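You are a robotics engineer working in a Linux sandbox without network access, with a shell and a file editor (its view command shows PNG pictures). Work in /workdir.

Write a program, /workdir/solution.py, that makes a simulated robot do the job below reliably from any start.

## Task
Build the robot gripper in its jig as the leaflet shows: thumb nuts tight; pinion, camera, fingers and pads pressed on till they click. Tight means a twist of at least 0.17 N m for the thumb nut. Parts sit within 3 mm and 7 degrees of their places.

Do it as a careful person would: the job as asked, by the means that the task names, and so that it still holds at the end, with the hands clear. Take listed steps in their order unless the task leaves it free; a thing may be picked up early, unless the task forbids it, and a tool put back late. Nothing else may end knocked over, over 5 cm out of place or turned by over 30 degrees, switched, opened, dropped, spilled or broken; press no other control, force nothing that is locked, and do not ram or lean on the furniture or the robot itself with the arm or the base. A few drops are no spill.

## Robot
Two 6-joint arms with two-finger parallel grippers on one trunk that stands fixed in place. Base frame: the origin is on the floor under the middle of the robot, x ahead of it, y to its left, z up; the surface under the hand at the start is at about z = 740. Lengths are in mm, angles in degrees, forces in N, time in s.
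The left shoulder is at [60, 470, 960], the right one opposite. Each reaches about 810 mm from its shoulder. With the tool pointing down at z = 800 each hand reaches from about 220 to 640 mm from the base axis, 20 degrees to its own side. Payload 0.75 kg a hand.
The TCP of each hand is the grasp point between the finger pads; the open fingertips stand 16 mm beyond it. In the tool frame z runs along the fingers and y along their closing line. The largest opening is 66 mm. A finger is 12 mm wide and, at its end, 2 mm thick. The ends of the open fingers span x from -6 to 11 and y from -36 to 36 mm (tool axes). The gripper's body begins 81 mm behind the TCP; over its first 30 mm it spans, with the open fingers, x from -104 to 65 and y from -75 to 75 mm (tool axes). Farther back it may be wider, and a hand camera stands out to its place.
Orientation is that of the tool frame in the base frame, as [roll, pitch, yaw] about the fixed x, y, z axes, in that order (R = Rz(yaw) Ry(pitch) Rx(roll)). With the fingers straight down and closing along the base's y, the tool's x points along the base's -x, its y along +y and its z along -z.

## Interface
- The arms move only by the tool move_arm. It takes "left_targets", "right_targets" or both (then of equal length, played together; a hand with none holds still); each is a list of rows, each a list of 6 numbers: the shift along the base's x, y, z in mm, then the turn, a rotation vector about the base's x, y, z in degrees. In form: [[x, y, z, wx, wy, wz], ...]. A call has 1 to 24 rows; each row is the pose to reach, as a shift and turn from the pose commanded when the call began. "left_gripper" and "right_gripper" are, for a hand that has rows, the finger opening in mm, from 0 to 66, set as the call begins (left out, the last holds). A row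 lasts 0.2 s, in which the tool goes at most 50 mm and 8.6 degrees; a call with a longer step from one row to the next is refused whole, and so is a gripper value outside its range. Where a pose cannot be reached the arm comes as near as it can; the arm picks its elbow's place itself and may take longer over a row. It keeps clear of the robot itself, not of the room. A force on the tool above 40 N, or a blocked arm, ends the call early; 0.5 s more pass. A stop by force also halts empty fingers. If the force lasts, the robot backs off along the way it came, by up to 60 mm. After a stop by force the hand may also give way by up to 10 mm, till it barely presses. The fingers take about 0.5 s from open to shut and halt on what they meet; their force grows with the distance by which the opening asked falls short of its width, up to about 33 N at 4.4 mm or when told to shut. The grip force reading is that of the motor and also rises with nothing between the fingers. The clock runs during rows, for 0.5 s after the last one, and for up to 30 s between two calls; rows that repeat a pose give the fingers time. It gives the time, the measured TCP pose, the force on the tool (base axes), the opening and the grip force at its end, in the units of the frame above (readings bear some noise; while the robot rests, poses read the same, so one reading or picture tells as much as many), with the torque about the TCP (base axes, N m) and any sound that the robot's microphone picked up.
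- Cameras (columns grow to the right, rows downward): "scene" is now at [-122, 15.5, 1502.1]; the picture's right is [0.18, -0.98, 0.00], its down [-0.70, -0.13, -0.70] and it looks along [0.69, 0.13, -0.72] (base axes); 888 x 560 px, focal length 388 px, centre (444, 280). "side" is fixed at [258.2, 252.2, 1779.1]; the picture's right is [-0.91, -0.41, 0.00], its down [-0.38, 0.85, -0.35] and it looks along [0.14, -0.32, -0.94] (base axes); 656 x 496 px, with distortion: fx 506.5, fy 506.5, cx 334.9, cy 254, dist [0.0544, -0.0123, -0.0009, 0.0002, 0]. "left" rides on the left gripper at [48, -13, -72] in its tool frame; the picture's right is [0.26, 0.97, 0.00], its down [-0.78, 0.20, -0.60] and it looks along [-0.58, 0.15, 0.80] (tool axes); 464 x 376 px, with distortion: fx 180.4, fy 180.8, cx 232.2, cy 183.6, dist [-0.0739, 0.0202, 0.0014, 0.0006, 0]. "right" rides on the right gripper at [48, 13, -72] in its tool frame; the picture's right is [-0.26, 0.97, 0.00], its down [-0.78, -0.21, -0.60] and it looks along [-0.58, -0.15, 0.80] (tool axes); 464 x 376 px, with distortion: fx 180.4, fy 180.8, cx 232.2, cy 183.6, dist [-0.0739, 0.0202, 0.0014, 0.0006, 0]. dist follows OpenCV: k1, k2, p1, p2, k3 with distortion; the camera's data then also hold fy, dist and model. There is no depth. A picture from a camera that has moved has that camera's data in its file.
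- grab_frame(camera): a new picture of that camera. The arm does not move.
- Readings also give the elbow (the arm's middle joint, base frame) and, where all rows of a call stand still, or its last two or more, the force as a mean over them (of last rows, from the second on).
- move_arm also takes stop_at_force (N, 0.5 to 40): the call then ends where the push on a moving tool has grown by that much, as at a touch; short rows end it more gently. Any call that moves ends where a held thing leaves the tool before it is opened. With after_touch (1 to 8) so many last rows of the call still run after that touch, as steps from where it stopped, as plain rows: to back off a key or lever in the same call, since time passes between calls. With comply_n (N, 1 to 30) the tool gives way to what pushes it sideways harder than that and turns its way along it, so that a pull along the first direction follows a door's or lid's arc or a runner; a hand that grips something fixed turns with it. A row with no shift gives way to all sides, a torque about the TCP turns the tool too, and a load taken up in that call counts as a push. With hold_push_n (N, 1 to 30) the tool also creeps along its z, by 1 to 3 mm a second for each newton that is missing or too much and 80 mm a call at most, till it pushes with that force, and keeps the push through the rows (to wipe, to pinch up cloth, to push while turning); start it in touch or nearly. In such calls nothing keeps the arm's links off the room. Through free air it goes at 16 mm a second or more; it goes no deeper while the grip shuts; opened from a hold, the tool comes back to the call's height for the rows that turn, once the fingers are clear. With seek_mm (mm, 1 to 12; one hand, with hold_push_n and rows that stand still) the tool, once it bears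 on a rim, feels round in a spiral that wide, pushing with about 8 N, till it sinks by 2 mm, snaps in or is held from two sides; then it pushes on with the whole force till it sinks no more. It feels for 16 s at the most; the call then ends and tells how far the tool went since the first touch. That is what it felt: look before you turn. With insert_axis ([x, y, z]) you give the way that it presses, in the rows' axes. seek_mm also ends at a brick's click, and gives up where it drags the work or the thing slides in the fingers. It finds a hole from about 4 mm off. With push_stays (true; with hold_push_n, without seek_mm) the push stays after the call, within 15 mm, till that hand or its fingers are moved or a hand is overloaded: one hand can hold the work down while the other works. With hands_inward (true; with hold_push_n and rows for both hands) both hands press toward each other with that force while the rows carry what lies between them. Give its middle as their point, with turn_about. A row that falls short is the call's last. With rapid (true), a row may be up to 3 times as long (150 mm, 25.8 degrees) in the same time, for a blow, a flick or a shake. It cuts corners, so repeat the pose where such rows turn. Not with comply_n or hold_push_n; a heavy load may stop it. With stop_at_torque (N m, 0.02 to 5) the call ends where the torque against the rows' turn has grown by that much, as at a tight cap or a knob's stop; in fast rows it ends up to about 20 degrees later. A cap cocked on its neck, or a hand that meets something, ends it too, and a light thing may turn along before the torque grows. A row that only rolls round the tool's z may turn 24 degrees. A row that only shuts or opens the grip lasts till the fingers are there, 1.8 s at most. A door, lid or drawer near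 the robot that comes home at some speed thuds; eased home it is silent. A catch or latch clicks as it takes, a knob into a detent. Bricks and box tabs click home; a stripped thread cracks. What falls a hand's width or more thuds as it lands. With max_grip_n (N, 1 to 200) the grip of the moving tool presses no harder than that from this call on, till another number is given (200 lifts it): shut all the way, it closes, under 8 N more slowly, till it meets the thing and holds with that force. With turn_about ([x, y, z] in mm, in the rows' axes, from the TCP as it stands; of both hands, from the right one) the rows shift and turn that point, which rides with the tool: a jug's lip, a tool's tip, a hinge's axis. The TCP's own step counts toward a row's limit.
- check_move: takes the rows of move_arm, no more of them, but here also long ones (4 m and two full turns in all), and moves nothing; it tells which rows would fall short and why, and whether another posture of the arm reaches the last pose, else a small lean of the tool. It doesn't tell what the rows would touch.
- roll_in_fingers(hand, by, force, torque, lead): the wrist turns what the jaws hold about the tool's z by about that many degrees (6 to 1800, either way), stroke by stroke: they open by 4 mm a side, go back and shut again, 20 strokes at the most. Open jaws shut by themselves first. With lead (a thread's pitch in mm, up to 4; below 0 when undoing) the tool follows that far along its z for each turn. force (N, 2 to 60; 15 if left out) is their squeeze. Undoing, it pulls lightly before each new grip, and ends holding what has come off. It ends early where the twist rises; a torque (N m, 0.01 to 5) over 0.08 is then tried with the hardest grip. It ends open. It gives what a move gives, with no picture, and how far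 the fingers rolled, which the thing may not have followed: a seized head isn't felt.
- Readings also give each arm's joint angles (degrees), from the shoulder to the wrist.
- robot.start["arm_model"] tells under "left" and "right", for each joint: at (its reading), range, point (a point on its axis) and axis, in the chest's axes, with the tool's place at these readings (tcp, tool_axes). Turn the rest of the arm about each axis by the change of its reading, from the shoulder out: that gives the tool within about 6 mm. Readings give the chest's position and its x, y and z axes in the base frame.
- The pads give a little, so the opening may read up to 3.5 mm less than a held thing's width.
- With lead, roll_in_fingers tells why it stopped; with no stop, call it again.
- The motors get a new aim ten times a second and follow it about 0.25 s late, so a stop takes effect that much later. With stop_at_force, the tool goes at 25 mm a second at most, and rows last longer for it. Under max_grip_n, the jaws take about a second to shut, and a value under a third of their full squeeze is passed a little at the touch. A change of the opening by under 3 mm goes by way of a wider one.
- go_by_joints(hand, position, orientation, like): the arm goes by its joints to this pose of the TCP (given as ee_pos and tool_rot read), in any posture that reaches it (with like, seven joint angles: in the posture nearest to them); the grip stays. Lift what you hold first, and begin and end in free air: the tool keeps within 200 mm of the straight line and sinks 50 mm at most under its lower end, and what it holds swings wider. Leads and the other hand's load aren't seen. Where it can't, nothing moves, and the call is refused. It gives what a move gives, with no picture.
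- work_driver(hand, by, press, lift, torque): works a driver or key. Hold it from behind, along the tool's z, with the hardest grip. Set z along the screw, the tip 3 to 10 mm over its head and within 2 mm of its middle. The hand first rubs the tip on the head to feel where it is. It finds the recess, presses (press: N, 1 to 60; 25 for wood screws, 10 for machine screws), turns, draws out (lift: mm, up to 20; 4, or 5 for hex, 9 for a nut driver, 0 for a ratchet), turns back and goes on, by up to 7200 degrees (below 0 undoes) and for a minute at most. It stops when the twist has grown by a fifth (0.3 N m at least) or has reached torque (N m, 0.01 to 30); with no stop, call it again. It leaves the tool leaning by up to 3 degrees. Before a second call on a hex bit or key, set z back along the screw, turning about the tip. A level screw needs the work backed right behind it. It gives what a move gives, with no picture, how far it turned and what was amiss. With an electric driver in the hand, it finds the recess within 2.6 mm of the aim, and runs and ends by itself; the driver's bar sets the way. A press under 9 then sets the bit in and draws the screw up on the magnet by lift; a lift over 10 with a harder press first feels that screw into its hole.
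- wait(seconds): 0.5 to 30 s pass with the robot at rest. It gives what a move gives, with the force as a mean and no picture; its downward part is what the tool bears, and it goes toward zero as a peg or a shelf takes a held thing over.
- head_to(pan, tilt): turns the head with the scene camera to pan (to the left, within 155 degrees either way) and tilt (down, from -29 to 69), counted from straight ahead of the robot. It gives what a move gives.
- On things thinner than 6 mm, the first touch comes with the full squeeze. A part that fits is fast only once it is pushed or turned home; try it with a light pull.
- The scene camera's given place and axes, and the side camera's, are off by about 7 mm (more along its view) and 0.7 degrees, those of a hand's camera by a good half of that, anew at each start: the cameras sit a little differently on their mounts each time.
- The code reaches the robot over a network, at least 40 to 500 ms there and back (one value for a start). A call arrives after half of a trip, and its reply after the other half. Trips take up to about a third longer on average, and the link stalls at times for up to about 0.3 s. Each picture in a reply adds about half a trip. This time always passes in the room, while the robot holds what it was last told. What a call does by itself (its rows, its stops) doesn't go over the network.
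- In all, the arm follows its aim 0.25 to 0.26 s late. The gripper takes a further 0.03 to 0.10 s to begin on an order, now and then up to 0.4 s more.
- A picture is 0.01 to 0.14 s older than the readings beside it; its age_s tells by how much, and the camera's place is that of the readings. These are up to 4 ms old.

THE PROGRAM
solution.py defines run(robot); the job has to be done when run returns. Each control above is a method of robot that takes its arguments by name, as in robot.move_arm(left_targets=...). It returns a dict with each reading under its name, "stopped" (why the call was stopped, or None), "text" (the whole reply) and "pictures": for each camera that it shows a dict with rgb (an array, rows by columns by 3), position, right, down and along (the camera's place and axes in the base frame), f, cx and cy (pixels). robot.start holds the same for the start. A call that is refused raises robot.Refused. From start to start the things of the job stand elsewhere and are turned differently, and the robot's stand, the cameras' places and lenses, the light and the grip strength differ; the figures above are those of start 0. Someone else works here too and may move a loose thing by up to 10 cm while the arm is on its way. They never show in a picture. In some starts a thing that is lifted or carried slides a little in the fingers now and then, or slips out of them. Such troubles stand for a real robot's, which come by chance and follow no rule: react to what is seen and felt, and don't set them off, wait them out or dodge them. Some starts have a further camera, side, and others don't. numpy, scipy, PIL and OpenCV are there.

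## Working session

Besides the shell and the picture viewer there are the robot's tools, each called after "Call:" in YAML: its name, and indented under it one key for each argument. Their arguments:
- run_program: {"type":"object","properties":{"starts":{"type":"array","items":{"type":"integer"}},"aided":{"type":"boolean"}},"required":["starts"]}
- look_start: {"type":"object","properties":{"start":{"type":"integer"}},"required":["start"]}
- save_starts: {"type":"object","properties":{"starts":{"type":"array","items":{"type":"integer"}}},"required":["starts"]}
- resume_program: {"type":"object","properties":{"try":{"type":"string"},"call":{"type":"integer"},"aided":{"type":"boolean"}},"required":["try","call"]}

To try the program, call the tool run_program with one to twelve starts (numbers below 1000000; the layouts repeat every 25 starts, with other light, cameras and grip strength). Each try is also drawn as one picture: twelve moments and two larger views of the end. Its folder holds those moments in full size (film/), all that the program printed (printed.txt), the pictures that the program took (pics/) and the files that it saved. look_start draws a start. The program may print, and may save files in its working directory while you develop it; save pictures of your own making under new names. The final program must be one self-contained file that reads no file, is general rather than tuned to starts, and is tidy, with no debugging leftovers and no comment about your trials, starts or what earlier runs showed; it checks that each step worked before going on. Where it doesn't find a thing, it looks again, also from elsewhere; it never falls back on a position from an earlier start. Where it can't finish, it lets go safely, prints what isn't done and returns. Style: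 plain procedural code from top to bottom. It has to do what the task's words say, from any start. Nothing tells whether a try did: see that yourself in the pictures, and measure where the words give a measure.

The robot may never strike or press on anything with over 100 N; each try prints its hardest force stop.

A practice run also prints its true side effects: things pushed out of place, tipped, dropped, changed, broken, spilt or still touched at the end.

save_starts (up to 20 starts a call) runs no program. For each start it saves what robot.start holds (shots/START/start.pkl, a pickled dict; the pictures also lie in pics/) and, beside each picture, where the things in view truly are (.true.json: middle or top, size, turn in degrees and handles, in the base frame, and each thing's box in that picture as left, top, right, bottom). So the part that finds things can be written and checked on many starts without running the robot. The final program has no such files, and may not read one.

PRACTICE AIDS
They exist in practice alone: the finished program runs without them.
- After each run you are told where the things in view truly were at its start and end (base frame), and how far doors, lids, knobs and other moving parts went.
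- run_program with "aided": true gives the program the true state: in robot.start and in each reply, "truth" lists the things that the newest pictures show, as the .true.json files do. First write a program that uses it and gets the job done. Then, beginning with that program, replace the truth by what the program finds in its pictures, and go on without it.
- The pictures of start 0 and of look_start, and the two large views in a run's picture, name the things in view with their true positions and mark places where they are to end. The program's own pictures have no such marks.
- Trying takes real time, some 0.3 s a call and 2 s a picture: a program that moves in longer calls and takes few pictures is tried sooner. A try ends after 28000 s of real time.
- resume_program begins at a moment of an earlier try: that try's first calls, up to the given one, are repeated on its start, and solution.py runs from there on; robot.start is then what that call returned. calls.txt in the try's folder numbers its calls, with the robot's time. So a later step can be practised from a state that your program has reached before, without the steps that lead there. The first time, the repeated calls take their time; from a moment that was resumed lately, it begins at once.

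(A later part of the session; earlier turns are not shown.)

```bash
cd /workdir; cat dev/src/i_work.py
```

```text
# ---------------------------------------------------------------- looking for parts

def look(arm, *bodies):
    view = snap(arm)
    return [track([view], body) for body in bodies]


def mean_fit(views, body):
    return np.mean([fit for fit in [observe(view, body) for view in views] if fit is not None] or 0)


def unsettle(part, scale):
    """Allows for a sudden shift of a part in the fingers, on the table or with its rack; tells whether it can make one."""
    if any(part is arm.held for arm in world.arms):
        loosen(part, scale * np.array([3, 0.3, 3, 1.5, 5, 1.5]), part.parent.T @ frame(TIP))
    elif part.parent is world.table:
        loosen(part, scale * np.array([3, 3, 0, 0, 0, 3]), frame(part.T[:3, 3]))
    elif part in world.parts and rack_under(part):
        loosen(rack_under(part), [2.5 * scale, 0, 0, 0, 0, 0])
    else:
        return False
    return True


def track(views, body):
    """Observes a body in some pictures and gives its mean fit; where that is poor, it tries whether the body has shifted."""
    before = save_state()
    fit, best = mean_fit(views, body), save_state()
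    for scale, enough in ((1.0, 0.85), (2.5, 0.7)):
        if fit < enough:
            load_state(before)
            if unsettle(body, scale) and (shifted := mean_fit(views, body)) > max(fit + 0.1, 0.45 + 0.05 * scale):
                log('  SLID', body.kind, scale, round(fit, 2), round(shifted, 2))
                fit, best = shifted, save_state()
            load_state(best)
    return fit


def survey(parts, fallen=False, whim=0.0):
    """Looks over the table with both hands."""
    views = []
    for arm in world.arms:
        park(other_arm(arm))
        for ahead, aside in ((-245, 90), (-245, 240), (-245, 390), (-115, 400), (-115, 270), (-115, 140),
                             (10, 150), (10, 280), (10, 410)):
            spot = world.jig.T[:3, 3] + [ahead, aside * arm.side, 120] + whim * RANDOM.uniform([-40, -40, 10], 50)
            poses = [frame(spot, leaning(0, lean)) for lean in (-10, 0, 10, 20, 30, 40)]
            for T in [T for T in poses if within_limits(joints_for(arm, T)) and hand_room(arm, T, 66, obstacles(arm), 20) >= 20][:1]:
                go_to_look(arm, T)
                view = snap(arm)
                observe(view, world.jig)
                views.append(keep_view(view))
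    identify(views, parts, fallen)


def some_points(part, T):
    return apply(T, part.shape.probes[::len(part.shape.probes) // 24 + 1])


def close_views(part):
    """Pictures of a part's place from two sides, by a hand that can see it."""
    views = []
    for arm in sorted(world.arms, key=lambda arm: -arm.side * part.T[1, 3]):
        park(other_arm(arm))
        for elevation in (60, 42):
            T = viewpoint(arm, some_points(part, part.T), [part], [view.T[:3, 3] for view in views], elevation=elevation)
            if T is not None:
                go_to_look(arm, T)
                views.append(keep_view(snap(arm)))
        if views:
            break
    return views


def locate(part):
    """Looks for a part where it was last known to be, and then all over the table."""
    for attempt in range(3):
        fallen = part.touched or attempt == 2
        if not part.known:
            log('  SURVEY')
            survey([other for other in world.parts if not other.known], fallen, 1.0)
        if part.known:
            identify(close_views(part), [part], fallen)
        if part.known:
            log('PART', part.kind, round(part.score, 2), part.T[:3, 3], round(yaw_of(part.T)), round(tilt_of(part.T)), said(part.kind))
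            part.at_seat = False
            return
    raise Trouble(f"the {part.kind} is nowhere to be seen")


# ---------------------------------------------------------------- taking and setting down

def lower(arm, wanted):
    """Brings the fingertips down to a pose, by steps that grow smaller."""
    trim = np.zeros(6)
    for attempt in range(20):
        step, slack = offset(arm.tool.T @ frame(TIP), wanted @ frame(TIP)), 1 + attempt / 25
        if np.linalg.norm(step[:2]) > 1.7 * slack + max(-step[2], 0) / 4 or np.linalg.norm(step[3:]) > 1.3 * slack or step[2] > 2.5:
            glide(arm, [nudged(raised(wanted, height), trim) for height in (15, 8)])
            trim += offset(arm.tool.T, raised(wanted, 8)) / 3
        elif step[2] < -1.2 * slack:
            sink(arm, step[:3] * [1, 1, 0.5] - 0.7 * UP)
        else:
            log('  lowered', attempt, step)
            return
    raise Trouble(f"the {arm.hand} hand did not get to its place")


def take(part, hop):
    """Grips a part where it is."""
    arm = hop.arm
    opening = opening_at(arm, part, part.T @ hop.hold, hop.width)[0]
    above = top_of(part.shape, part.T) - bottom_of(fingers_shape(opening), part.T @ hop.hold)
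    travel(arm, raised(part.T @ hop.hold, above + 25), opening)
    fits = look(arm, part)
    for height in [above + 8] + [8] * int(above > 14):
        glide(arm, [raised(part.T @ hop.hold, height)])
        fits += look(arm, part)
        if max(fits[-2:]) < 0.45 or fits[-1] < 0.3:
            raise Trouble(f"the {part.kind} is not where it was")
    part.touched = True
    lower(arm, part.T @ hop.hold)
    grip(arm, 0)
    if abs(arm.opening - hop.width + 1.2) > 2.8:
        log('  opening', arm.opening, hop.width)
        grip(arm, opening)
        raise Trouble(f"the {part.kind} was not gripped")
    arm.held, arm.width, arm.taken_at = part, hop.width, part.T
    hang(part, arm.tool, np.array([0.6, 0.6, 0.3, 1, 1, 1]) * spin_mask(part))
    part.local[1, 3] -= (part.local @ hop.hold)[1, 3]


def pick(part, hop):
    lies_still(part, hop.start)
    park(other_arm(hop.arm))
    take(part, hop)
    glide(hop.arm, [raised(hop.arm.tool.T, 20)])
    if look(hop.arm, part)[0] < 0.4:
        raise Trouble(f"the {part.kind} does not sit well in the hand")
    log('  in hand', offset(part.T, hop.arm.tool.T @ inverse(hop.hold)), hop.arm.opening)


def let_go(arm, spare):
    part, width = arm.held, arm.opening + 1
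    relax(arm)
    hang(part, world.table, np.array([0.7, 0.7, 0.7, 1.5, 1.5, 1.5]) * spin_mask(part))
    arm.held = None
    grip(arm, width + spare)
    glide(arm, [raised(arm.tool.T, top_of(part.shape, part.T) - bottom_of(arm.tool.shape, arm.tool.T) + 15)])


def put_down(arm, goal):
    part = arm.held
    travel(arm, raised(goal, 25) @ inverse(part.local))
    look(arm, part)
    goal = raised(goal, max(TABLE - bottom_of(arm.tool.shape, goal @ inverse(part.local)), 0))
    glide(arm, [raised(goal, 6) @ inverse(part.local)])
    sink(arm, min(goal[2, 3] - part.T[2, 3] - 3, -1.2) * UP)
    let_go(arm, opening_at(arm, part, arm.tool.T, arm.width)[0] - arm.width)
    lies_still(part, part.T)
    part.at_seat = False
    if look(arm, part)[0] < 0.45:
        raise Trouble(f"the {part.kind} did not stay where it was put")
    log('  left at', offset(part.T, goal))


def resting_place(arm):
    """Where on the table a hand can set down what it holds."""
    part = arm.held
    poses = np.array([standing(*spot, TABLE, yaw) @ rests_of(part.kind)[0] for spot in free_spots(part) for yaw in range(0, 360, 15)])
    tools = poses @ inverse(part.local)
    cost = strain(arm, tools) + np.linalg.norm(poses[:, :3, 3] - part.T[:3, 3], axis=1) / 200
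    for k in np.argsort(cost)[:40]:
        if cost[k] + crowding(arm, part, poses[k], tools[k], arm.width, 2) < 8:
            return poses[k]
    return arm.taken_at


# ---------------------------------------------------------------- looking at the work

def blind_sides(part):
    """An eye in line with the racks cannot tell how far they have slid."""
    return [seat_pose(part)[:3, 3] + 200 * world.housing.T[:3, 0]] * (rack_under(part) is not None)


def post_watcher(arm, part, eyes=()):
    """Sends the other hand to where its camera sees the part and its seat from a further side."""
    watcher, poses = other_arm(arm), [over_seat(part, height) for height in (0, part.seat.mouth, part.seat.mouth + 35)]
    shunned = [Record(shape=body.shape, T=T @ inverse(part.local), halo=0.6) for T in poses for body in (arm.tool, arm.palm)]
    low = part.shape.probes[part.shape.probes[:, 2] < 13]
    sides = [apply(poses[1] @ inverse(part.local), arm.camera.local[:3, 3])] + [watcher.camera.T[:3, 3]] * (watcher in eyes)
    T = viewpoint(watcher, apply(raised(poses[1], 4), low[::len(low) // 20 + 1]), [part, arm.tool, arm.palm],
                  sides + blind_sides(part), shunned)
    if T is not None:
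        go_to_look(watcher, T)
    return [watcher, arm] if T is not None or watcher in eyes else [arm]


def allow_play(part):
    """A built part may have shifted a little in its seat, and a rack may have slid."""
    home, angle = part.seat.local.copy(), 1 / part.shape.radius / DEG
    if part is rack_under(part):
        home[0, 3] = part.local[0, 3]
        loosen(part, [0.3, 0, 0, 0.3, 0, 0])
    play = 0.2 if part.seat.fixing else 0.4
    stray(part, home, spin_mask(part) * [play, play, 0.3, 0.15 * angle, 0.15 * angle, play * angle], 0.88)


def follow_work(views, base, slid):
    """Finds all that has been built in some pictures; a base that rides on a rack may have slid with it."""
    built, rack = [part for part in world.parts if part.built], rack_under(base)
    stray(world.housing, frame((0, 0, 7)), [0.7, 0.7, 0.05, 0.02, 0.02, 0.4], 0.96)
    for part in built:
        allow_play(part)
    if rack:
        loosen(rack, [slid, 0.2, 0, 0.4, 0.15, 0])
    refresh()
    for view in views:
        observe(view, world.housing, company=[world.jig] + [part for part in built if not rack or rack_under(part) is not rack])
    if rack:
        track(views, base)


def watch(eyes, part, slid=1.2):
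    """Pictures of a part and of what it goes on."""
    views = [snap(arm) for arm in eyes][::-1]
    follow_work(views, part.seat.base, slid)
    return views


def check_seat(part, views):
    """Notes whether the pictures show a part at its seat, and whether it is down in it or stuck above."""
    hang(part, part.seat.base, np.zeros(6))
    before, tried, play = save_state(), [], [2 * (part is rack_under(part)), 0, 0, 0, 0, 0]
    for height in np.arange(0, max(part.seat.mouth, 11) + 2, 4):
        suppose(part, part.seat.base, over_seat(part, height), spin_mask(part) * [0.8, 0.8, 1.6, 2.5, 2.5, 1.5] + play)
        tried.append(Record(fit=mean_fit(views, part), height=height_of(part), lift=lift_of(part), T=part.T))
        load_state(before)
    free = max(tried, key=lambda guess: guess.fit * (guess.height > -2.5))
    rest = np.clip(free.height, 0, THREAD) if part.seat.fixing == "screw" else 0
    suppose(part, part.seat.base, over_seat(part, rest), spin_mask(part) * [0.6, 0.6, 0.5, 0.4, 0.4, 1.2] + play)
    fit = track(views, part)
    log('SEATED', part.kind, round(fit, 2), offset(np.eye(4), inverse(seat_pose(part)) @ part.T), 'free', round(free.fit, 2), offset(np.eye(4), inverse(seat_pose(part)) @ free.T), round(rack_error(part), 1), said(part.kind))
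    part.located = max(fit, free.fit) > (0.52 if part.seated else 0.62)
    part.seated = part.located and (fit > free.fit - 0.05 or free.lift < rest + 3.6)
    if not part.seated:
        load_state(before)
        lies_still(part, free.T if part.located else part.T)


def inspect(part):
    """Looks at a part's seat with both hands, and from other sides if the part does not show."""
    sides, seated, part.known = blind_sides(part), part.seated, True
    for _ in range(2):
        eyes, part.seated = [], seated
        for arm in RANDOM.permutation(world.arms):
            T = viewpoint(arm, some_points(part, over_seat(part, 6)), [part], sides,
                          [Record(shape=part.shape, T=over_seat(part, part.seat.mouth), halo=-50.0)], RANDOM.uniform(30, 45))
            if T is not None:
                go_to_look(arm, T)
                eyes, sides = eyes + [arm], sides + [arm.camera.T[:3, 3]]
        check_seat(part, watch(eyes, part))
        if part.located:
            break


# ---------------------------------------------------------------- fitting a part

def radial(arm, step):
    return np.r_[about(2, -arm.q[0]) @ step[:3], step[3:]]


def hover(arm, part, eyes, rim, aside):
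    """Steps down to just over a rim and gives the step that is left."""
    loosen(part, [0.3, 0.1, 0.3, 0.3, 1.2, 0.3], arm.tool.T @ frame(TIP))
    way = height_of(part) - rim + 1
    for stair in range(7):
        step = offset(part.T, nudged(over_seat(part, rim), aside))
        if stair and (step[2] > -3.5 or way < 0):
            break
        down = max(-step[2] / 2, 1.2)
        sink(arm, np.r_[step[:2], -down])
        way -= down
        if stair == 0:
            track(watch(eyes, part, 0.2), part)
    log('  over', stair, radial(arm, -step + aside), round(rim, 1), 'doubt', doubt(part, part.seat.base)[:3])
    return step


def land(arm, part, rim, step):
    """Sets a part down and tells whether it passed the rim. Pressed on a rim, it slides away from the shoulder."""
    for down in (max(-step[2], 0), 1.25):
        sink(arm, np.r_[step[:2], -down], 5)
        step = offset(part.T, over_seat(part, rim))
        log('  land', radial(arm, -step))
        if step[2] > 2.5 or step[:3] @ about(2, arm.q[0])[:, 0] < -0.9:
            break
    return step[2] > 2.5


def bear_down(arm, point, depth, force):
    """Lowers the tool by some depth and then presses with a force."""
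    way = np.clip((joints_near(arm, raised(arm.tool.T, -3), arm.q) - arm.q) / 0.04, -1, 1)
    aim = aim_for(arm, joints_near(arm, raised(arm.tool.T, -depth), arm.q), way)
    drive(arm, [aim, aim + push_offset(arm, point, force)][int(depth == 0):], rest=2, pace=0.12)


def clicked():
    return "snap" in world.heard or "click" in world.heard


def look_after_push(arm, part, eyes):
    """Sees how a part lies after a push that may have shifted it in the fingers."""
    loosen(part, [0.7, 0.4, 0.7, 1, 1.5, 1], arm.tool.T @ frame(TIP))
    track(watch(eyes, part), part)


def slide_down(arm, part, short):
    """Lowers a part along its guide, step by step, until it is at a height or is held up."""
    for _ in range(12):
        step, height = offset(part.T, over_seat(part, short)), height_of(part)
        if step[2] > -0.4 or np.linalg.norm(step[:2]) > 3:
            break
        down = min(1.5 - step[2], 6)
        sink(arm, np.r_[step[:2], -down])
        log('  down', radial(arm, -offset(part.T, over_seat(part, short))))
        if height - height_of(part) < down / 2:
            break


def press_home(arm, part, eyes, short):
    """Pushes a part down its guide to a height, or until it clicks; tells whether it got there."""
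    snaps = part.seat.fixing == "click"
    slide_down(arm, part, short)
    for force in (0.5, 2) + (4, 6.5, 9, 12) * snaps:
        log('  before', force, radial(arm, -offset(part.T, seat_pose(part))), short, world.reply[arm.hand + '_force'])
        left = height_of(part) - short
        if (clicked() if snaps else left < 1.2) or force > 3 and left > 6:
            break
        bear_down(arm, part.T[:3, 3], np.clip(left, 0, 4) * (force < 3), force)
    relax(arm)
    look_after_push(arm, part, eyes)
    log('  held', round(lift_of(part) - short, 1), radial(arm, -offset(part.T, seat_pose(part))))
    return clicked() if snaps else lift_of(part) < np.clip(part.seat.mouth - 2.5, 3, short + 3)


def ease_home(arm, part, eyes, short):
    """Takes a part that has passed the rim home. Where it catches on the way, it is lifted a little and levelled."""
    if part.kind in PLATES:
        look_after_push(arm, part, eyes)
        log('  plate', round(lift_of(part) - part.seat.mouth, 1), radial(arm, -offset(part.T, seat_pose(part))))
        if lift_of(part) > part.seat.mouth - 0.5:
            return False
    for attempt in range(4):
        if press_home(arm, part, eyes, short):
            return True
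        lift, aside = lift_of(part), np.r_[attempt * RANDOM.uniform(-0.5, 0.5, 2), 0, 0, 0, 0]
        if lift > part.seat.mouth - 7 or attempt == 3:
            return False
        glide(arm, [nudged(over_seat(part, lift + up), aside) @ inverse(part.local) for up in (5, 2.5)])


def engage(arm, part, eyes):
    """Brings a part into its seat. Where it comes to rest on a rim, it is lifted and aimed a little differently."""
    rim, trim, misses, fresh = part.seat.mouth, np.zeros(6), 0, 0
    for attempt in range(20):
        short, room = shortfall(arm, part, seat_pose(part) @ inverse(part.local), arm.width)
        if misses > 7 or room < -4 or not within_limits(joints_for(arm, over_seat(part, rim + 11) @ inverse(part.local))):
            break
        if fresh == 0:
            glide(arm, [over_seat(part, rim + 15) @ inverse(part.local)])
            track(watch(eyes, part), part)
            eyes, fresh = post_watcher(arm, part, eyes), 4
            track(watch(eyes[:1], part, 0.2), part)
        shy = [-0.6 * (part is not rack_under(part)), 0] + min(misses, 3) * RANDOM.uniform([-0.35, -0.3], [0.2, 0.3])
        aside = np.r_[about(2, arm.q[0])[:, :2] @ shy, 0, 0, 0]
        glide(arm, [nudged(over_seat(part, rim + height), aside + trim) @ inverse(part.local) for height in (19, 11)])
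        trim += offset(part.T, nudged(over_seat(part, rim + 11), aside)) / (attempt + 3)
        step, slack, fresh = hover(arm, part, eyes, rim, aside), 1 + (attempt - misses) / 20, fresh - 1
        if (step[2] < -4.5 or np.linalg.norm(step[:2]) + abs(step[5]) * DEG * part.shape.radius > 1.4 * slack
                or np.linalg.norm(step[3:]) > max(1.5, 40 / part.shape.radius) * slack):
            continue
        if land(arm, part, rim, step) and ease_home(arm, part, eyes, short):
            return eyes
        misses, fresh = misses + 1, 0
    raise Trouble(f"the {part.kind} did not find its place")


def slide_home(arm, part):
    for _ in range(10):
        error = rack_error(part)
        if abs(error) < 0.8:
            break
        log('  slide', round(error, 2))
        shift = np.copysign(np.clip(abs(error), 1.2, 2.5), error) * world.housing.T[:3, 0]
        drive(arm, [aim_at(arm, nudged(chain(arm.hand, arm.aim)[0], np.r_[shift, 0, 0, 0]), arm.aim)], rest=1)


def leave_seated(arm, part, eyes):
    slide_home(arm, part)
    let_go(arm, 7)
    check_seat(part, watch(eyes, part))
    if not part.seated:
        raise Trouble(f"the {part.kind} is not in its seat")


def fit(arm, part):
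    travel(arm, over_seat(part, max(part.seat.mouth, 11) + 28) @ inverse(part.local))
    world.heard, part.at_seat = "", True
    eyes = engage(arm, part, post_watcher(arm, part))
    part.seated = True
    leave_seated(arm, part, eyes)


def centre_rack(part):
    """Takes hold of a seated part again and slides it, for as long as its rack is off its place."""
    for attempt in range(5):
        if abs(rack_error(part)) < 1.5 + 0.2 * attempt:
            return
        hop = plan_hop(part, attempt)
        hop.hold = inverse(part.T) @ hop.start @ hop.hold
        park(other_arm(hop.arm))
        take(part, hop)
        eyes = post_watcher(hop.arm, part)
        track(watch(eyes, part), part)
        leave_seated(hop.arm, part, eyes)
    raise Trouble(f"the {part.kind} is off its place along the housing")


# ---------------------------------------------------------------- screwing

def widest_stroke(part):
    """The arm that can turn a nut farthest in one go, and its tool poses about the nut, in clockwise order."""
    strokes, axis = [], frame(seat_pose(part)[:3, 3])
    for lean, arm in itertools.product(range(20, 50, 5), world.arms):
        poses, heading = [], heading_to(arm, axis[:3, 3])
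        for swing in np.arange(75, -76, -7.5):
            R = leaning(heading + swing, lean)
            T = frame(17 * UP - R @ [2, 0, 7], R)
            q = joints_for(arm, raised(axis, THREAD) @ T)
            easy = within_limits(q) and q[1] < 63 and q[2] > 38 and q[4] > 20
            poses = poses + [T] if easy and hand_room(arm, axis @ T, 38, things_around(part), 3) >= 3 else []
            strokes.append((len(poses) - lean / 9, arm, poses))
    arm, poses = max(strokes, key=lambda stroke: stroke[0])[1:]
    if len(poses) < 4:
        raise Trouble("there is no room to turn the thumb nut")
    return arm, poses


def twists(arm, stations, count):
    """Takes the hand through a stroke; gives the twist at its last stations in N m, by how far the wrist lags."""
    readings = []
    for leg in np.split(np.array(stations), range(max(len(stations) - count, 0) + 1, len(stations))):
        go(arm, leg)
        lag = leg[-1] - arm.q
        readings.append((lag[5] + lag[3] * np.cos(arm.q[4] * DEG)) * STIFFNESS[5] / -arm.tool.T[2, 2])
    log('  twist', len(stations), 'op', arm.opening, world.reply[arm.hand + "_grasp_force"], 'lag', np.round(100 * np.array(readings)).astype(int).tolist())
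    return readings


def nut_height(arm, part):
    """How far a nut still is above its seat."""
    views = watch([arm], part)
    suppose(part, part.seat.base, over_seat(part, np.clip(height_of(part), 0, THREAD)), [0.2, 0.2, 1.5, 1, 1, 0])
    seen = mean_fit(views, part)
    log('  nut', round(seen, 2), offset(seat_pose(part), part.T)[:5], said('nut'))
    if seen < 0.5:
        raise Trouble("the thumb nut is not on its stud")
    return height_of(part)


def tighten(part):
    """Runs a nut down stroke by stroke. The jaws squeeze so hard that they slip on it only past the twist asked for."""
    arm, stroke = widest_stroke(part)
    park(other_arm(arm))
    travel(arm, raised(frame(part.T[:3, 3]) @ stroke[0], 30), 38)
    height = nut_height(arm, part)
    lower(arm, frame(part.T[:3, 3]) @ stroke[0])
    idle, peaks = twists(arm, [joints_for(arm, frame(part.T[:3, 3]) @ T) for T in stroke[1:]], 4), []
    for count in range(650 // len(stroke)):
        axis = frame(over_seat(part, np.clip(height, 0, THREAD))[:3, 3])
        go(arm, [joints_for(arm, axis @ T) for T in stroke[-2::-1]], rest=1)
        if count % 2 == 0:
            height = nut_height(arm, part)
        grip(arm, 0, 28)
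        if abs(arm.opening - 23) > 2.5:
            grip(arm, 38)
            raise Trouble("the thumb nut was not gripped")
        stations = [joints_for(arm, raised(axis, -2.5 if height > 5 else -0.7) @ T) for T in stroke[1:]]
        readings = twists(arm, stations, 4 if height < 3.2 or peaks else 1)
        drive(arm, [aim_for(arm, arm.q, 0)], 38, rest=2, max_grip_n=200)
        peaks.append(max(readings) - np.median(idle))
        if peaks[-1] < (0.13 if height < 3.2 else 0.2):
            idle, peaks = idle + readings, []
        if len(peaks) > 7 or len(peaks) > 2 and np.mean(peaks[-3:]) > 0.19:
            break
    glide(arm, [raised(arm.tool.T, 30)])
    if nut_height(arm, part) > 2.7 or len(peaks) < 3 or max(peaks) < 0.17:
        raise Trouble("the thumb nut did not get tight")
```

```bash
cd /workdir; cat runs/032_start29/log.txt | cut -c1-200 | head -30; ls runs/032_start29 runs/032_start29/pics | head -40
```

```text
[0]    obs 0 l hand 0.83 [-2.8  -2.29  0.31 -0.24  0.19  0.36]
[4]    obs 1 l hand 0.83 [-0.02  0.    0.04 -0.01 -0.    0.  ]
[4]    obs 2 r hand 0.85 [-0.67  2.41 -1.71 -0.08 -0.06  0.22]
[8]    obs 3 r hand 0.77 [ 0.04 -0.   -0.07 -0.   -0.03  0.03]
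[8]    obs - s jig 0.24 [ 0. -0.  0.  0.  0.  0.]
[8]    obs - s housing 0.25 [ 0. -0.  0.  0.  0.  0.]
[10]    obs - s jig 0.24 [ 0.  0. -0. -0.  0.  0.]
[10]    obs - s housing 0.27 [ 0.  0. -0. -0.  0.  0.]
[12]    obs - s jig 0.23 [-0.  0.  0.  0. -0.  0.]
[12]    obs - s housing 0.26 [-0.  0.  0.  0. -0.  0.]
[14]    obs - s jig 0.24 [-0.  0.  0.  0.  0.  0.]
[14]    obs - s housing 0.22 [-0.  0.  0.  0.  0.  0.]
[15] cpu 3
runs/032_start29:
calls.txt
film
film.png
log.txt
moves.pkl
obs.pks
pics
pics.pks
printed.txt
solution.py

runs/032_start29/pics:
000_left.json
000_left.png
000_right.json
000_right.png
000_scene.json
000_scene.png
000_side.json
000_side.png
001_left.json
001_left.png
004_left.json
004_left.png
005_right.json
005_right.png
009_right.json
009_right.png
010_scene.json
010_scene.png
012_scene.json
012_scene.png
014_scene.json
014_scene.png
016_scene.json
016_scene.png
```

```bash
cd /workdir; dev/lg 032_start42 2550 3160 | cut -c1-170 | head -70
```

```text
[2552] over 2 [-2.7 -0.9 0.84 -0.39 0.63 0.21] 11.5
[2558] over 2 [-1.7 0.55 2.93 0.04 -0.28 0.15] 11.5
[2560] land [-1.7 -0.4 -5.83 -0.08 -0.1 0.34]
[2562] down [-1.5 0.2 0.48 -0.31 -0.23 0.31]
[2562] SOUND heard: snap
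[2563] down [-0.5 0.85 -0.4 -0.32 -0.3 0.47]
[2563] before 0.5 [-0.5 0.85 -0.4 -0.32 -0.3 0.47] 0.0 [-11.4, -13.9, 8.2]
[2564] held -0.2 [-0.5 0.9 -0.34 -0.41 -0.42 0.45]
[2570] SEATED orange finger 0.9 [-0.0 0.06 -0.26 -0. -0.2 0.37] free 0.91 [ 0.02 0.11 -0.27 0.09 -0.37 0.42] 0.3 [(556, -2, 847, -89)]
[2570] CHECKPOINT 17 call 1385
[2570] SURVEY
[2642] SURVEY
[2693] SURVEY
[2765] TROUBLE the blue pad is nowhere to be seen
[2774] SURVEY
[2839] SURVEY
[2892] SURVEY
[2964] TROUBLE the blue pad is nowhere to be seen
[2973] SURVEY
[3026] SURVEY
[3094] PART blue pad 0.8 [ 741.64 -217.6 739.8 ] 96 0 []
[3109] PART orange pad 0.8 [ 670.5 -190.62 739.8 ] 96 0 []
[3126] lowered 5 [-1.4 0.16 1.42 -0.37 0.65 -0.17]
[3130] in hand [ 2.2 0.67 -1.59 0.5 0.28 0.34] 15.2
[3152] left at [-1.2 -0.59 0.02 0. 0.04 -0.79]
[3152] TROUBLE no grip brings the blue pad to its place
```

View /workdir/runs/032_start29/pics/010_scene.png

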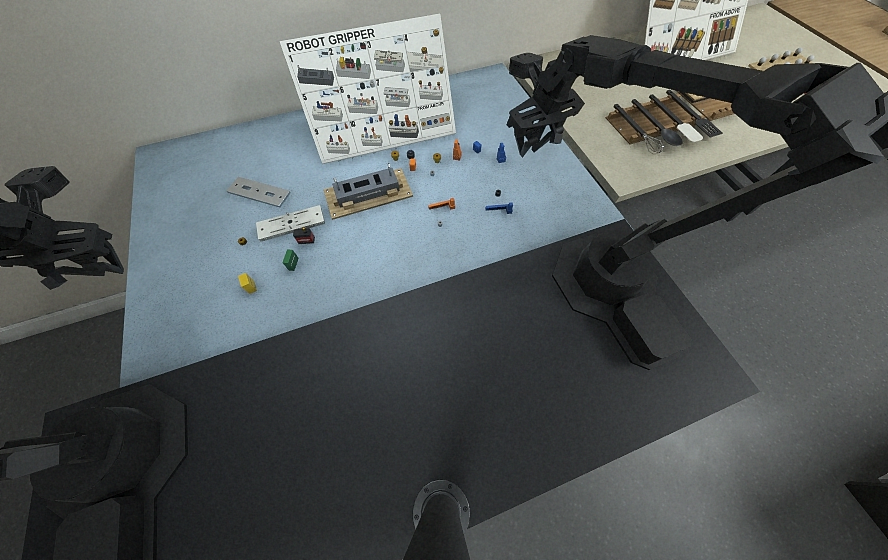

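View /workdir/runs/032_start42/pics/000_scene.png

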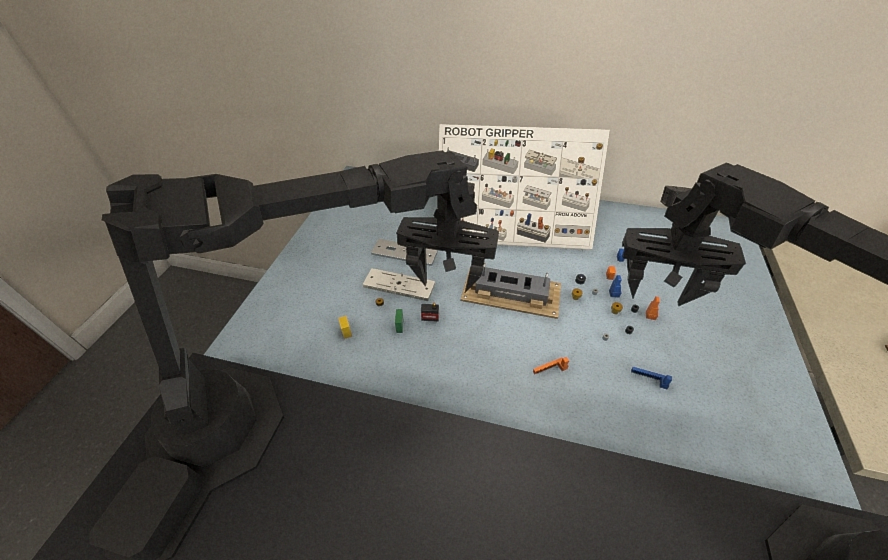

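```bash
cd /workdir; cat dev/t_all.py; ls shots | tr '\n' ' '; cat dev/src/h_plan.py
```

```text
"""plans every part on every layout; prints hops and the cost of the route"""
import sys,os,time;sys.path.insert(0,'/workdir/dev');os.chdir('/tmp')
from harness import *
import harness
lib.log=lambda *a:None
def world_of(s):
    restore(Record(start=None,Refused=None),sorted(glob.glob(f'/workdir/runs/0*_start{s}/cp_0.pkl'))[-1].split('runs/')[1])
    if not hasattr(world,'trunk'):world.trunk=Record(shape=make_shape([box("robot",-200,182,-560,560,740,837)],spacing=100),T=np.eye(4),halo=0.0)
    for a in world.arms:a.q=joints_for(a,parking(a))
    refresh()
def desc(arm,T):
    z=T[:3,2];return f"h{np.arctan2(z[1],z[0])/DEG:.0f}l{np.arccos(-z[2])/DEG:.0f}"
if __name__=='__main__':
  kinds=sys.argv[1].split(',');LIM=float(os.environ.get('LIM',5))
  for s in map(int,sys.argv[2:] or range(25)):
    world_of(s);out=[]
    for p in world.parts:
        if any(k in p.kind for k in kinds):
          o=[];worst=0;at=p.T[:2,3].round().astype(int).tolist()
          for k in range(5*p.known):
            h=None
            for m in range(5):
              try:h=plan_hop(p,.8*m);break
              except Trouble as e:
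                o.append('FAIL');worst=99
                lib.locate=lib.pick=lambda *a:None
                def pick(q,h):q.parent=world.table;q.local=h.goal;refresh();o.append('moved '+q.kind)
                lib.pick=pick;lib.put_down=lambda *a:None;make_room(p)
            if not h:break
            A,B=h.start@h.hold,h.goal@h.hold
            c=[float(strain(h.arm,A)),crowding(h.arm,p,h.start,A,h.width,0),float(strain(h.arm,B)),crowding(h.arm,p,h.goal,B,h.width,1 if h.last else 2)];worst=max(worst,*c)
            z=apply(h.hold,TIP)[2];o.append(f"{h.arm.hand[0]}{h.width:.0f}z{z:.0f} {desc(h.arm,A)}({c[0]:.0f},{c[1]:.0f})>{desc(h.arm,B)}({c[2]:.0f},{c[3]:.0f})")
            if h.last:break
            p.parent=world.table;p.local=h.goal;refresh()
          if worst>LIM:out.append(f"{p.kind}{at} "+' '.join(o))
        p.parent=world.table;p.local=seat_pose(p);p.known=p.built=True;refresh()
    print(s,round(world.jig.T[1,3]),' | '.join(out),flush=True)
0 1 10 11 12 13 14 15 16 17 18 19 2 20 21 22 23 24 3 4 5 6 7 8 9 # ---------------------------------------------------------------- room for the hands

def obstacles(arm, *spared):
    """All that this arm's hand must keep clear of, but the table."""
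    spared = (arm.tool, arm.palm, arm.held, *spared)
    return [body for body in solid_bodies() if body not in spared] + [world.leaflet, world.trunk]


def things_around(part):
    return [body for body in (world.jig, world.housing, *world.parts) if body.known and body is not part] + [world.leaflet]


def bottom_of(shape, T):
    return (shape.corners @ T[2, :3]).min() + T[2, 3]


def top_of(shape, T):
    return (shape.corners @ T[2, :3]).max() + T[2, 3]


def hand_room(arm, T, opening, bodies, cap):
    """The gap around a hand at a pose; its palm counts as a little larger than it is."""
    palm = min(clearance(arm.palm.shape, T, bodies, cap + 5), bottom_of(arm.palm.shape, T) - TABLE) - 5
    return min(palm, clearance(fingers_shape(round(opening)), T, bodies, cap))


def way_is_clear(arm, start, end, opening, margin):
    bodies = obstacles(arm)
    for q in np.linspace(start, end, int((abs(end - start) / [2.5, 2.5, 3, 7, 7, 14]).max()) + 2):
        T = pose_at(arm, q)
        loads = [(fingers_shape(round(max(width, 0))), T) for width in (arm.opening, opening)] + [(arm.palm.shape, T)]
        loads += [(arm.held.shape, T @ arm.held.local)] if arm.held else []
        if any(min(bottom_of(*load) - TABLE, clearance(*load, bodies, margin)) < margin for load in loads):
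            return False
    return True


def travel(arm, T, opening=None, rest=2):
    """Takes the tool to a pose: up, over by the lowest way that is clear, and down."""
    ends = arm.tool.T, T
    for margin, level in itertools.product((14, 6), np.arange(min(end[2, 3] for end in ends), TABLE + 340, 25)):
        start, end = (joints_near(arm, raised(pose, max(level - pose[2, 3], 0)), q).clip(JOINT_LOW - [0, 0, 5, 0, 0, 0], JOINT_HIGH)
                      for pose, q in zip(ends, (arm.q, joints_for(arm, T))))
        if way_is_clear(arm, start, end, arm.opening if opening is None else opening, margin):
            if level > ends[0][2, 3] + 3:
                go(arm, [start], rest=0, pace=0.6)
            return go(arm, [end] + [joints_for(arm, T)] * int(level > T[2, 3]), opening, rest, 0.8)
    raise Blocked(f"the {arm.hand} arm has no clear way")


def park(arm):
    if distance(arm.tool.T, parking(arm)) > 40:
        travel(arm, parking(arm), rest=0)


def go_to_look(arm, T):
    """Takes an empty hand to a pose, by way of its parking place if need be."""
    try:
        travel(arm, T, 66)
    except Blocked:
        log('  DETOUR')
        park(arm)
        travel(arm, T, 66)


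def strain(arm, poses):
    """How ill each of many tool poses suits an arm; infinite for those out of its reach."""
    q = joints_for(arm, poses)
    _, shoulder, elbow, forearm, wrist, roll = np.moveaxis(q, -1, 0)
    beyond = [(shoulder - 57) / 6, (50 - elbow) / 14, (40 - elbow) / 2.5, (abs(forearm) - 145) / 20, (30 - wrist) / 12,
              (wrist - 105) / 12, (abs(roll) - 145) / 20, np.arccos(np.clip(-poses[..., 2, 2], -1, 1)) / DEG / 40]
    heel = poses @ np.array([(-106, y, z, 1) for y in (-22, 22) for z in (-95, -117)] + [(-23, y, -90, 1) for y in (-70, 70)]).T
    on_trunk = ((heel[..., 0, :] < 200) & (heel[..., 2, :] < 855)).any(-1)
    return np.where(within_limits(q) & ~on_trunk, np.square(np.maximum(beyond, 0)).sum(0), np.inf)


def frames(positions, rotations):
    poses = np.tile(np.eye(4), (len(positions), 1, 1))
    poses[:, :3, :3], poses[:, :3, 3] = rotations, positions
    return poses


def viewpoint(arm, points, spared, other_eyes, shunned=(), elevation=35):
    """A tool pose from which the hand's camera sees some points well, across the lines of sight of some other eyes."""
    middle, bodies = points.mean(0), obstacles(arm) + list(shunned)
    heading, lean, roll, away = np.array(list(itertools.product(
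        range(0, 360, 15), (0, 15, 30, 42, 54, 66), (0, 45, -45, 90, -90, 180), (50, 70, 100, 140)))).T
    R = leaning(heading, lean, roll)
    poses = frames(middle - R[:, :, 0] * 12 - R[:, :, 2] * away[:, None], R)
    cameras = poses @ arm.camera.local
    eyes = cameras[:, :3, 3]
    seen = (points - eyes[:, None]) @ cameras[:, :3, :3]
    sight = unit(eyes - middle)
    cost = 0.1 * strain(arm, poses) + away / 50 + ((np.arcsin(sight[:, 2]) / DEG - elevation) / 20) ** 2
    cost += abs(joints_for(arm, poses) - arm.q).max(1) / 250
    cost += 8 * (abs(seen[..., :2]) > seen[..., 2:] * [1.15, 0.9]).any(2).mean(1)
    cost += sum(3 * (sight @ unit(eye - middle)) ** 2 for eye in other_eyes)
    for outermost in ((3, -34, 16, 1), (3, 34, 16, 1), (0, -70, -81, 1), (0, 70, -81, 1)):
        spots = (poses @ outermost)[:, :3]
        cost[spots[:, 2] < TABLE + 28] = np.inf
        for body in bodies:
            near = np.isfinite(cost) & (np.linalg.norm(spots - apply(body.T, body.shape.middle), axis=1) < body.shape.radius + 24)
            cost[near] += np.where(gaps(body.shape, apply(inverse(body.T), spots[near])).min(1) < 24, np.inf, 0)
    screens, order = [body for body in bodies if body not in spared], np.argsort(cost)[:min(np.isfinite(cost).sum(), 200)]
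    for k in order:
        fingers = Record(shape=fingers_shape(66), T=poses[k], halo=0.6)
        cost[k] += 4 * (1 - unhidden(Record(T=cameras[k]), points, screens + [fingers]).mean())
    for k in order[np.argsort(cost[order])]:
        if all(hand_room(arm, raised(poses[k], up), 66, bodies, 16) >= 16 for up in (-4, 30, 70)):
            return poses[k]
    return None


# ---------------------------------------------------------------- choosing grips
#
# A hand can only reach the jig with its fingers leaning. Where no one grip suits both the place
# of a part and its seat, the part is set down on the table and gripped anew, by either hand.

# Where the fingertips take a part: how far along its x, how far ahead and how high they are, the heading
# along which the jaws lie, the part's width there, and a drawback. Makeshift grips only bring it nearer.
MAKESHIFT = 4
SITES = {"battery": [(0, 0, 27, 90, 18, 0), (0, 0, 27, 0, 32, 0), (0, 0, 33.5, 90, 18, 9)],
         "controller": [(0, 0, 27, 90, 14, 0), (0, 0, 27, 0, 38, 0), (0, 0, 33.5, 90, 14, 9)],
         "servo": [(0, 0, 27, 0, 20, 0), (0, 0, 27, 90, 40, 0), (0, 0, 33.5, 90, 40, 9)],
         "deck": [(0, 0, 2.5, 0, 58, 0), (-30, 0, 2.5, 0, 58, 2)],
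         "cover": [(0, 0, 1.2, 0, 58, 0), (-30, 0, 1.2, 0, 58, 3)] + [(0, 2, 6.6, way, 6, 4) for way in range(40, 141, 25)],
         "pinion": [(0, 0, 3, 0, 17, 0), (0, 3, 6, 0, 17, 4)],
         "roller": [(0, 2, 4.5, 0, 12, 0), (0, 3, 6.5, 0, 12, 4)],
         "spacer": [(0, 0, 4, 0, 16, 0), (0, 3, 7.5, 0, 16, 4)],
         "camera": [(0, 0, 4, 0, 24, 0), (0, 3, 8.5, 0, 24, 2), (0, 3, 14.4, 0, 15, 4)],
         "nut": [(0, 0, 13, 0, 24, 0), (0, 3, 16.5, 0, 24, 2)],
         "rack": [(0, 0, 18, way, 10, 0) for way in (0, 90)] + [(0, 2, 26, way, 10, 4) for way in (0, 90)],
         "finger": [(0, 0, 6, 0, 22, 0), (0, 0, 6, 90, 22, 0), (-1, 0, 22, 0, 21, 0),
                    (-4.7, 0, 49, 0, 16, 4), (-4.7, 0, 49, 90, 8, 4)],
         "pad": [(0, 0, 10, 0, 24, 0), (0, 0, 10, 90, 16, 0), (0, 1, 18, 0, 24, 2), (0, 1, 18, 90, 16, 2),
                 (0, 2, 13, 22, 26, 6), (0, 2, 13, 45, 26, 6), (0, 2, 13, 135, 26, 6), (0, 2, 13, 158, 26, 6)]}


@functools.cache
def grips_of(kind, upright):
    """Tool poses in a part's own frame, the width that each spans, and their drawbacks."""
    most, grips = 60 if upright else 176, []
    for (x, ahead, z, heading, width, drawback), lean, roll in itertools.product(
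            SITES[kind.split()[-1]], range(0 if kind in SYMMETRY else -most, most + 1, 4 if upright else 8), (0, 180)):
        R = leaning(heading, lean, roll)
        deeper = np.interp(abs(lean), [56, 80, 100, 124], [0, 2.5, 2.5, 0])
        tip = about(2, heading) @ [ahead * np.sign(lean), 0, z + 4.9 * abs(R[2, 0])] + [x, 0, 0]
        grips.append((frame(tip - R @ (TIP - deeper * UP), R), width, drawback))
    return [np.array(column) for column in zip(*grips)]


def stances(kind, T):
    """The poses that are the same as T for this part."""
    period = SYMMETRY.get(kind, 360)
    if period == 0 and abs(T[2, 2]) < 0.9:
        T, period = T @ standing(0, 0, 0, np.arctan2(T[2, 1], T[2, 0]) / DEG), 180
    return [T @ standing(0, 0, 0, yaw) for yaw in range(0, 360, period or 10)]


def free_spots(part):
    """Places on the table with room around them."""
    taken = np.vstack([apply(body.T, body.shape.probes[::3])[:, :2] for body in [world.jig, *world.parts]
                       if body.known and body is not part])
    spots = np.mgrid[300:580:20, -400:401:20].reshape(2, -1).T
    room = np.array([np.linalg.norm(taken - spot, axis=1).min() for spot in spots])
    chosen = []
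    for k in np.argsort(abs(spots[:, 0] - 420) / 20 - room.clip(0, 75)):
        if room[k] > 35 and all(np.linalg.norm(spots[k] - spot) > 70 for spot in chosen):
            chosen.append(spots[k])
    return chosen


def opening_at(arm, part, T, width):
    """The widest useful opening with which the hand can come down on a part, and the room that is left then."""
    choices = []
    for spare in (12, 8, 5):
        room = min(hand_room(arm, raised(T, up), min(width + spare, 66), things_around(part), 8) for up in (0, 15, 35))
        choices.append((room - (12 - spare) / 4, min(width + spare, 66)))
        if room > 3:
            break
    return max(choices)[::-1]


def shortfall(arm, part, T, width):
    """How far above a part's seat the hand has to let go of it, and the room that it has there."""
    bodies = things_around(part)
    for short in [THREAD] if part.seat.fixing == "screw" else np.arange(0, part.seat.drop + 0.1, 1.5):
        room = min(hand_room(arm, raised(T, short + up), min(width + 4, 66), bodies, 2) for up in (0, 10, 25))
        if room > 1:
            break
    return short, room


def crowding(arm, part, pose, T, width, group, daring=0.0):
    """What it costs that things are in the way of a grip at a part's place (group 0), its seat (1) or on the table."""
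    if group == 1:
        short, room = shortfall(arm, part, T, width)
        return 0.2 * short + 4 * max(1 - room, 0) ** 2 if room > -1.5 else np.inf
    if group > 1 and clearance(part.shape, pose, things_around(part), 12) < 12:
        return np.inf
    fingers = fingers_shape(width + 5)
    if bottom_of(fingers, T) < TABLE + 0.3 or clearance(fingers, T, things_around(part), 1) < 0:
        return np.inf
    room = opening_at(arm, part, T, width)[1]
    return (8 - room) ** 2 / 12 + 6 * max(-room, 0) if room > -1 - daring else np.inf


def cheapest_route(cost, groups, goals):
    """The hops (arm, pose taken at, grip, pose left at) that lead from group 0 to one of some others."""
    firsts = np.flatnonzero(np.diff(groups, prepend=-1))
    left = np.where(np.isin(groups, goals), 0, np.inf).astype(np.float32)
    for _ in range(5):
        leaving = cost + left[:, None]
        taking = cost + leaving.min(1, keepdims=True) + 3
        before, left = left, np.minimum(left, np.minimum.reduceat(taking.min((0, 2)), firsts)[groups])
        if left[0] == before[0] < np.inf:
            break
    route, group = [], 0
    while group not in goals and left[0] < np.inf:
        members = np.flatnonzero(groups == group)
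        arm, member, hold = np.unravel_index(taking[:, members].argmin(), taking[:, members].shape)
        route.append((arm, members[member], hold, leaving[arm, :, hold].argmin()))
        group = groups[route[-1][3]]
    return route


def plan_hop(part, whim, away_from=None):
    """The first hop of the best way to bring a part to its seat, or away from another; whim leads to new and bolder ways."""
    upright = tilt_of(part.T) < 20
    holds, widths, drawbacks = grips_of(part.kind, upright)
    firm, drawbacks = drawbacks < MAKESHIFT, drawbacks + whim * RANDOM.random(len(holds))
    places = [part.T, seat_pose(part)]
    for spot, rest in itertools.product(free_spots(part)[:24 if upright else 10], rests_of(part.kind)[:1 if upright else None]):
        period = max(SYMMETRY.get(part.kind, 360), 1) if abs(rest[2, 2]) > 0.99 else 360
        places += [standing(*spot, TABLE, yaw) @ rest for yaw in range(0, period, 15 if upright else 30)]
    groups, poses = map(np.array, zip(*[(k, T) for k, place in enumerate(places) for T in stances(part.kind, place)]))
    cost = np.full((2, len(poses), len(holds)), np.inf, np.float32)
    for k, (group, pose) in enumerate(zip(groups, poses)):
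        tools = pose @ holds
        level = (abs(tools[:, 2, 1]) < (0.1 if group else 0.35)) & (-tools[:, 2, 2] > (0.48, 0.54, 0.65)[min(group, 2)])
        level &= firm | (group != 1)
        for side, arm in enumerate(world.arms):
            cost[side, k, level] = strain(arm, tools[level]) + drawbacks[level] + distance(pose, part.T) / 400
            if group == 1:
                for height, weight in ((part.seat.mouth + 15, 1.5), (-13, 0.1)):
                    cost[side, k, level] += weight * strain(arm, raised(pose, height) @ holds[level])
            if group == 1 and part.seat.fixing == "screw":
                turned = pose @ standing(0, 0, 0, -60) @ holds[level]
                wraps = abs(joints_for(arm, turned) - joints_for(arm, tools[level])).max(1, initial=0) > 170
                cost[side, k, level] += np.where(wraps, np.inf, strain(arm, turned))
    checked, goals = set(), [k for k, T in enumerate(places) if k > 1 and distance(T, away_from.T) > 170] if away_from else [1]
    while route := cheapest_route(cost, groups, goals):
        entries = {(side, k, hold) for side, start, hold, end in route for k in (start, end)} - checked
        if not entries:
            side, start, hold, end = route[0]
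            spin = inverse(poses[end]) @ places[groups[end]]
            return Record(arm=world.arms[side], start=poses[start] @ spin, hold=inverse(spin) @ holds[hold], width=widths[hold],
                          goal=places[groups[end]], last=groups[end] == 1)
        for side, k, hold in entries:
            cost[side, k, hold] += crowding(world.arms[side], part, poses[k], poses[k] @ holds[hold], widths[hold], groups[k],
                                            min(2 * whim, 6))
        checked |= entries
    raise NoGrip(f"no grip brings the {part.kind} to its place")


# ---------------------------------------------------------------- the leaflet's steps
#
# Each part in its order: the part that guides it; its x, y, z and turn on that one; how high above
# this seat it meets its guide; how far it may slide down by itself; and how it is made fast.

STEPS = [("battery", "housing", (-50, 0, 4.5, 0), 31.5, 12, None),
         ("controller", "housing", (34, 0, 4.5, 0), 31.5, 12, None),
         ("servo", "housing", (-10, 0, 4.5, 0), 31.5, 12, None),
         ("deck", "housing", (0, 0, 36.6, 0), 43, 3, None),
         ("pinion", "servo", (10, 0, 44.4, 0), 10.5, 0, "click"),
         ("blue rack", "deck", (-37.9, 0, 11.5, 180), 4.8, 0, None),
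         ("orange rack", "deck", (37.9, 0, 11.5, 0), 4.8, 0, None),
         ("spacer", "housing", (-72, 0, 48.2, 0), 31.4, 6, None),
         ("spacer", "housing", (72, 0, 48.2, 0), 31.4, 6, None),
         ("roller", "deck", (0, 23.95, 11.5, 0), 10.5, 6, None),
         ("roller", "deck", (0, -23.6, 11.5, 0), 10.5, 6, None),
         ("cover", "housing", (0, 0, 61.2, 0), 19.2, 0, None),
         ("palm camera", "cover", (0, 0, 7, 0), 7.9, 0, "click"),
         ("thumb nut", "housing", (-72, 0, 68.5, 0), 11.1, 0, "screw"),
         ("thumb nut", "housing", (72, 0, 68.5, 0), 11.1, 0, "screw"),
         ("blue finger", "blue rack", (0, 0, 21, 0), 11.5, 0, "click"),
         ("orange finger", "orange rack", (0, 0, 21, 0), 11.5, 0, "click"),
         ("blue pad", "blue finger", (-4.7, 0, 40, 0), 19.2, 0, "click"),
         ("orange pad", "orange finger", (-4.7, 0, 40, 0), 19.2, 0, "click")]
PLATES = ("deck", "cover")
THREAD = 6.2


def seat_pose(part):
    return part.seat.base.T @ part.seat.local


def over_seat(part, height):
    return seat_pose(part) @ frame(height * UP)


def height_of(part):
    return (inverse(seat_pose(part)) @ part.T)[2, 3]


def lift_of(part):
    """How far the highest side of a part is above its seat."""
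    return (apply(inverse(seat_pose(part)) @ part.T, part.shape.corners) - part.shape.corners)[:, 2].max()


def rack_under(part):
    """The rack on which a part rides, if any."""
    while part is not world.housing and not part.kind.endswith("rack"):
        part = part.seat.base
    return None if part is world.housing else part


def place_of(part):
    return part.T if part is world.housing else place_of(part.seat.base) @ part.seat.local


def rack_error(part):
    """How far a part that rides on a rack has to go along the housing to be in its place."""
    return (place_of(part) - part.T)[:3, 3] @ world.housing.T[:3, 0] if rack_under(part) else 0.0
```

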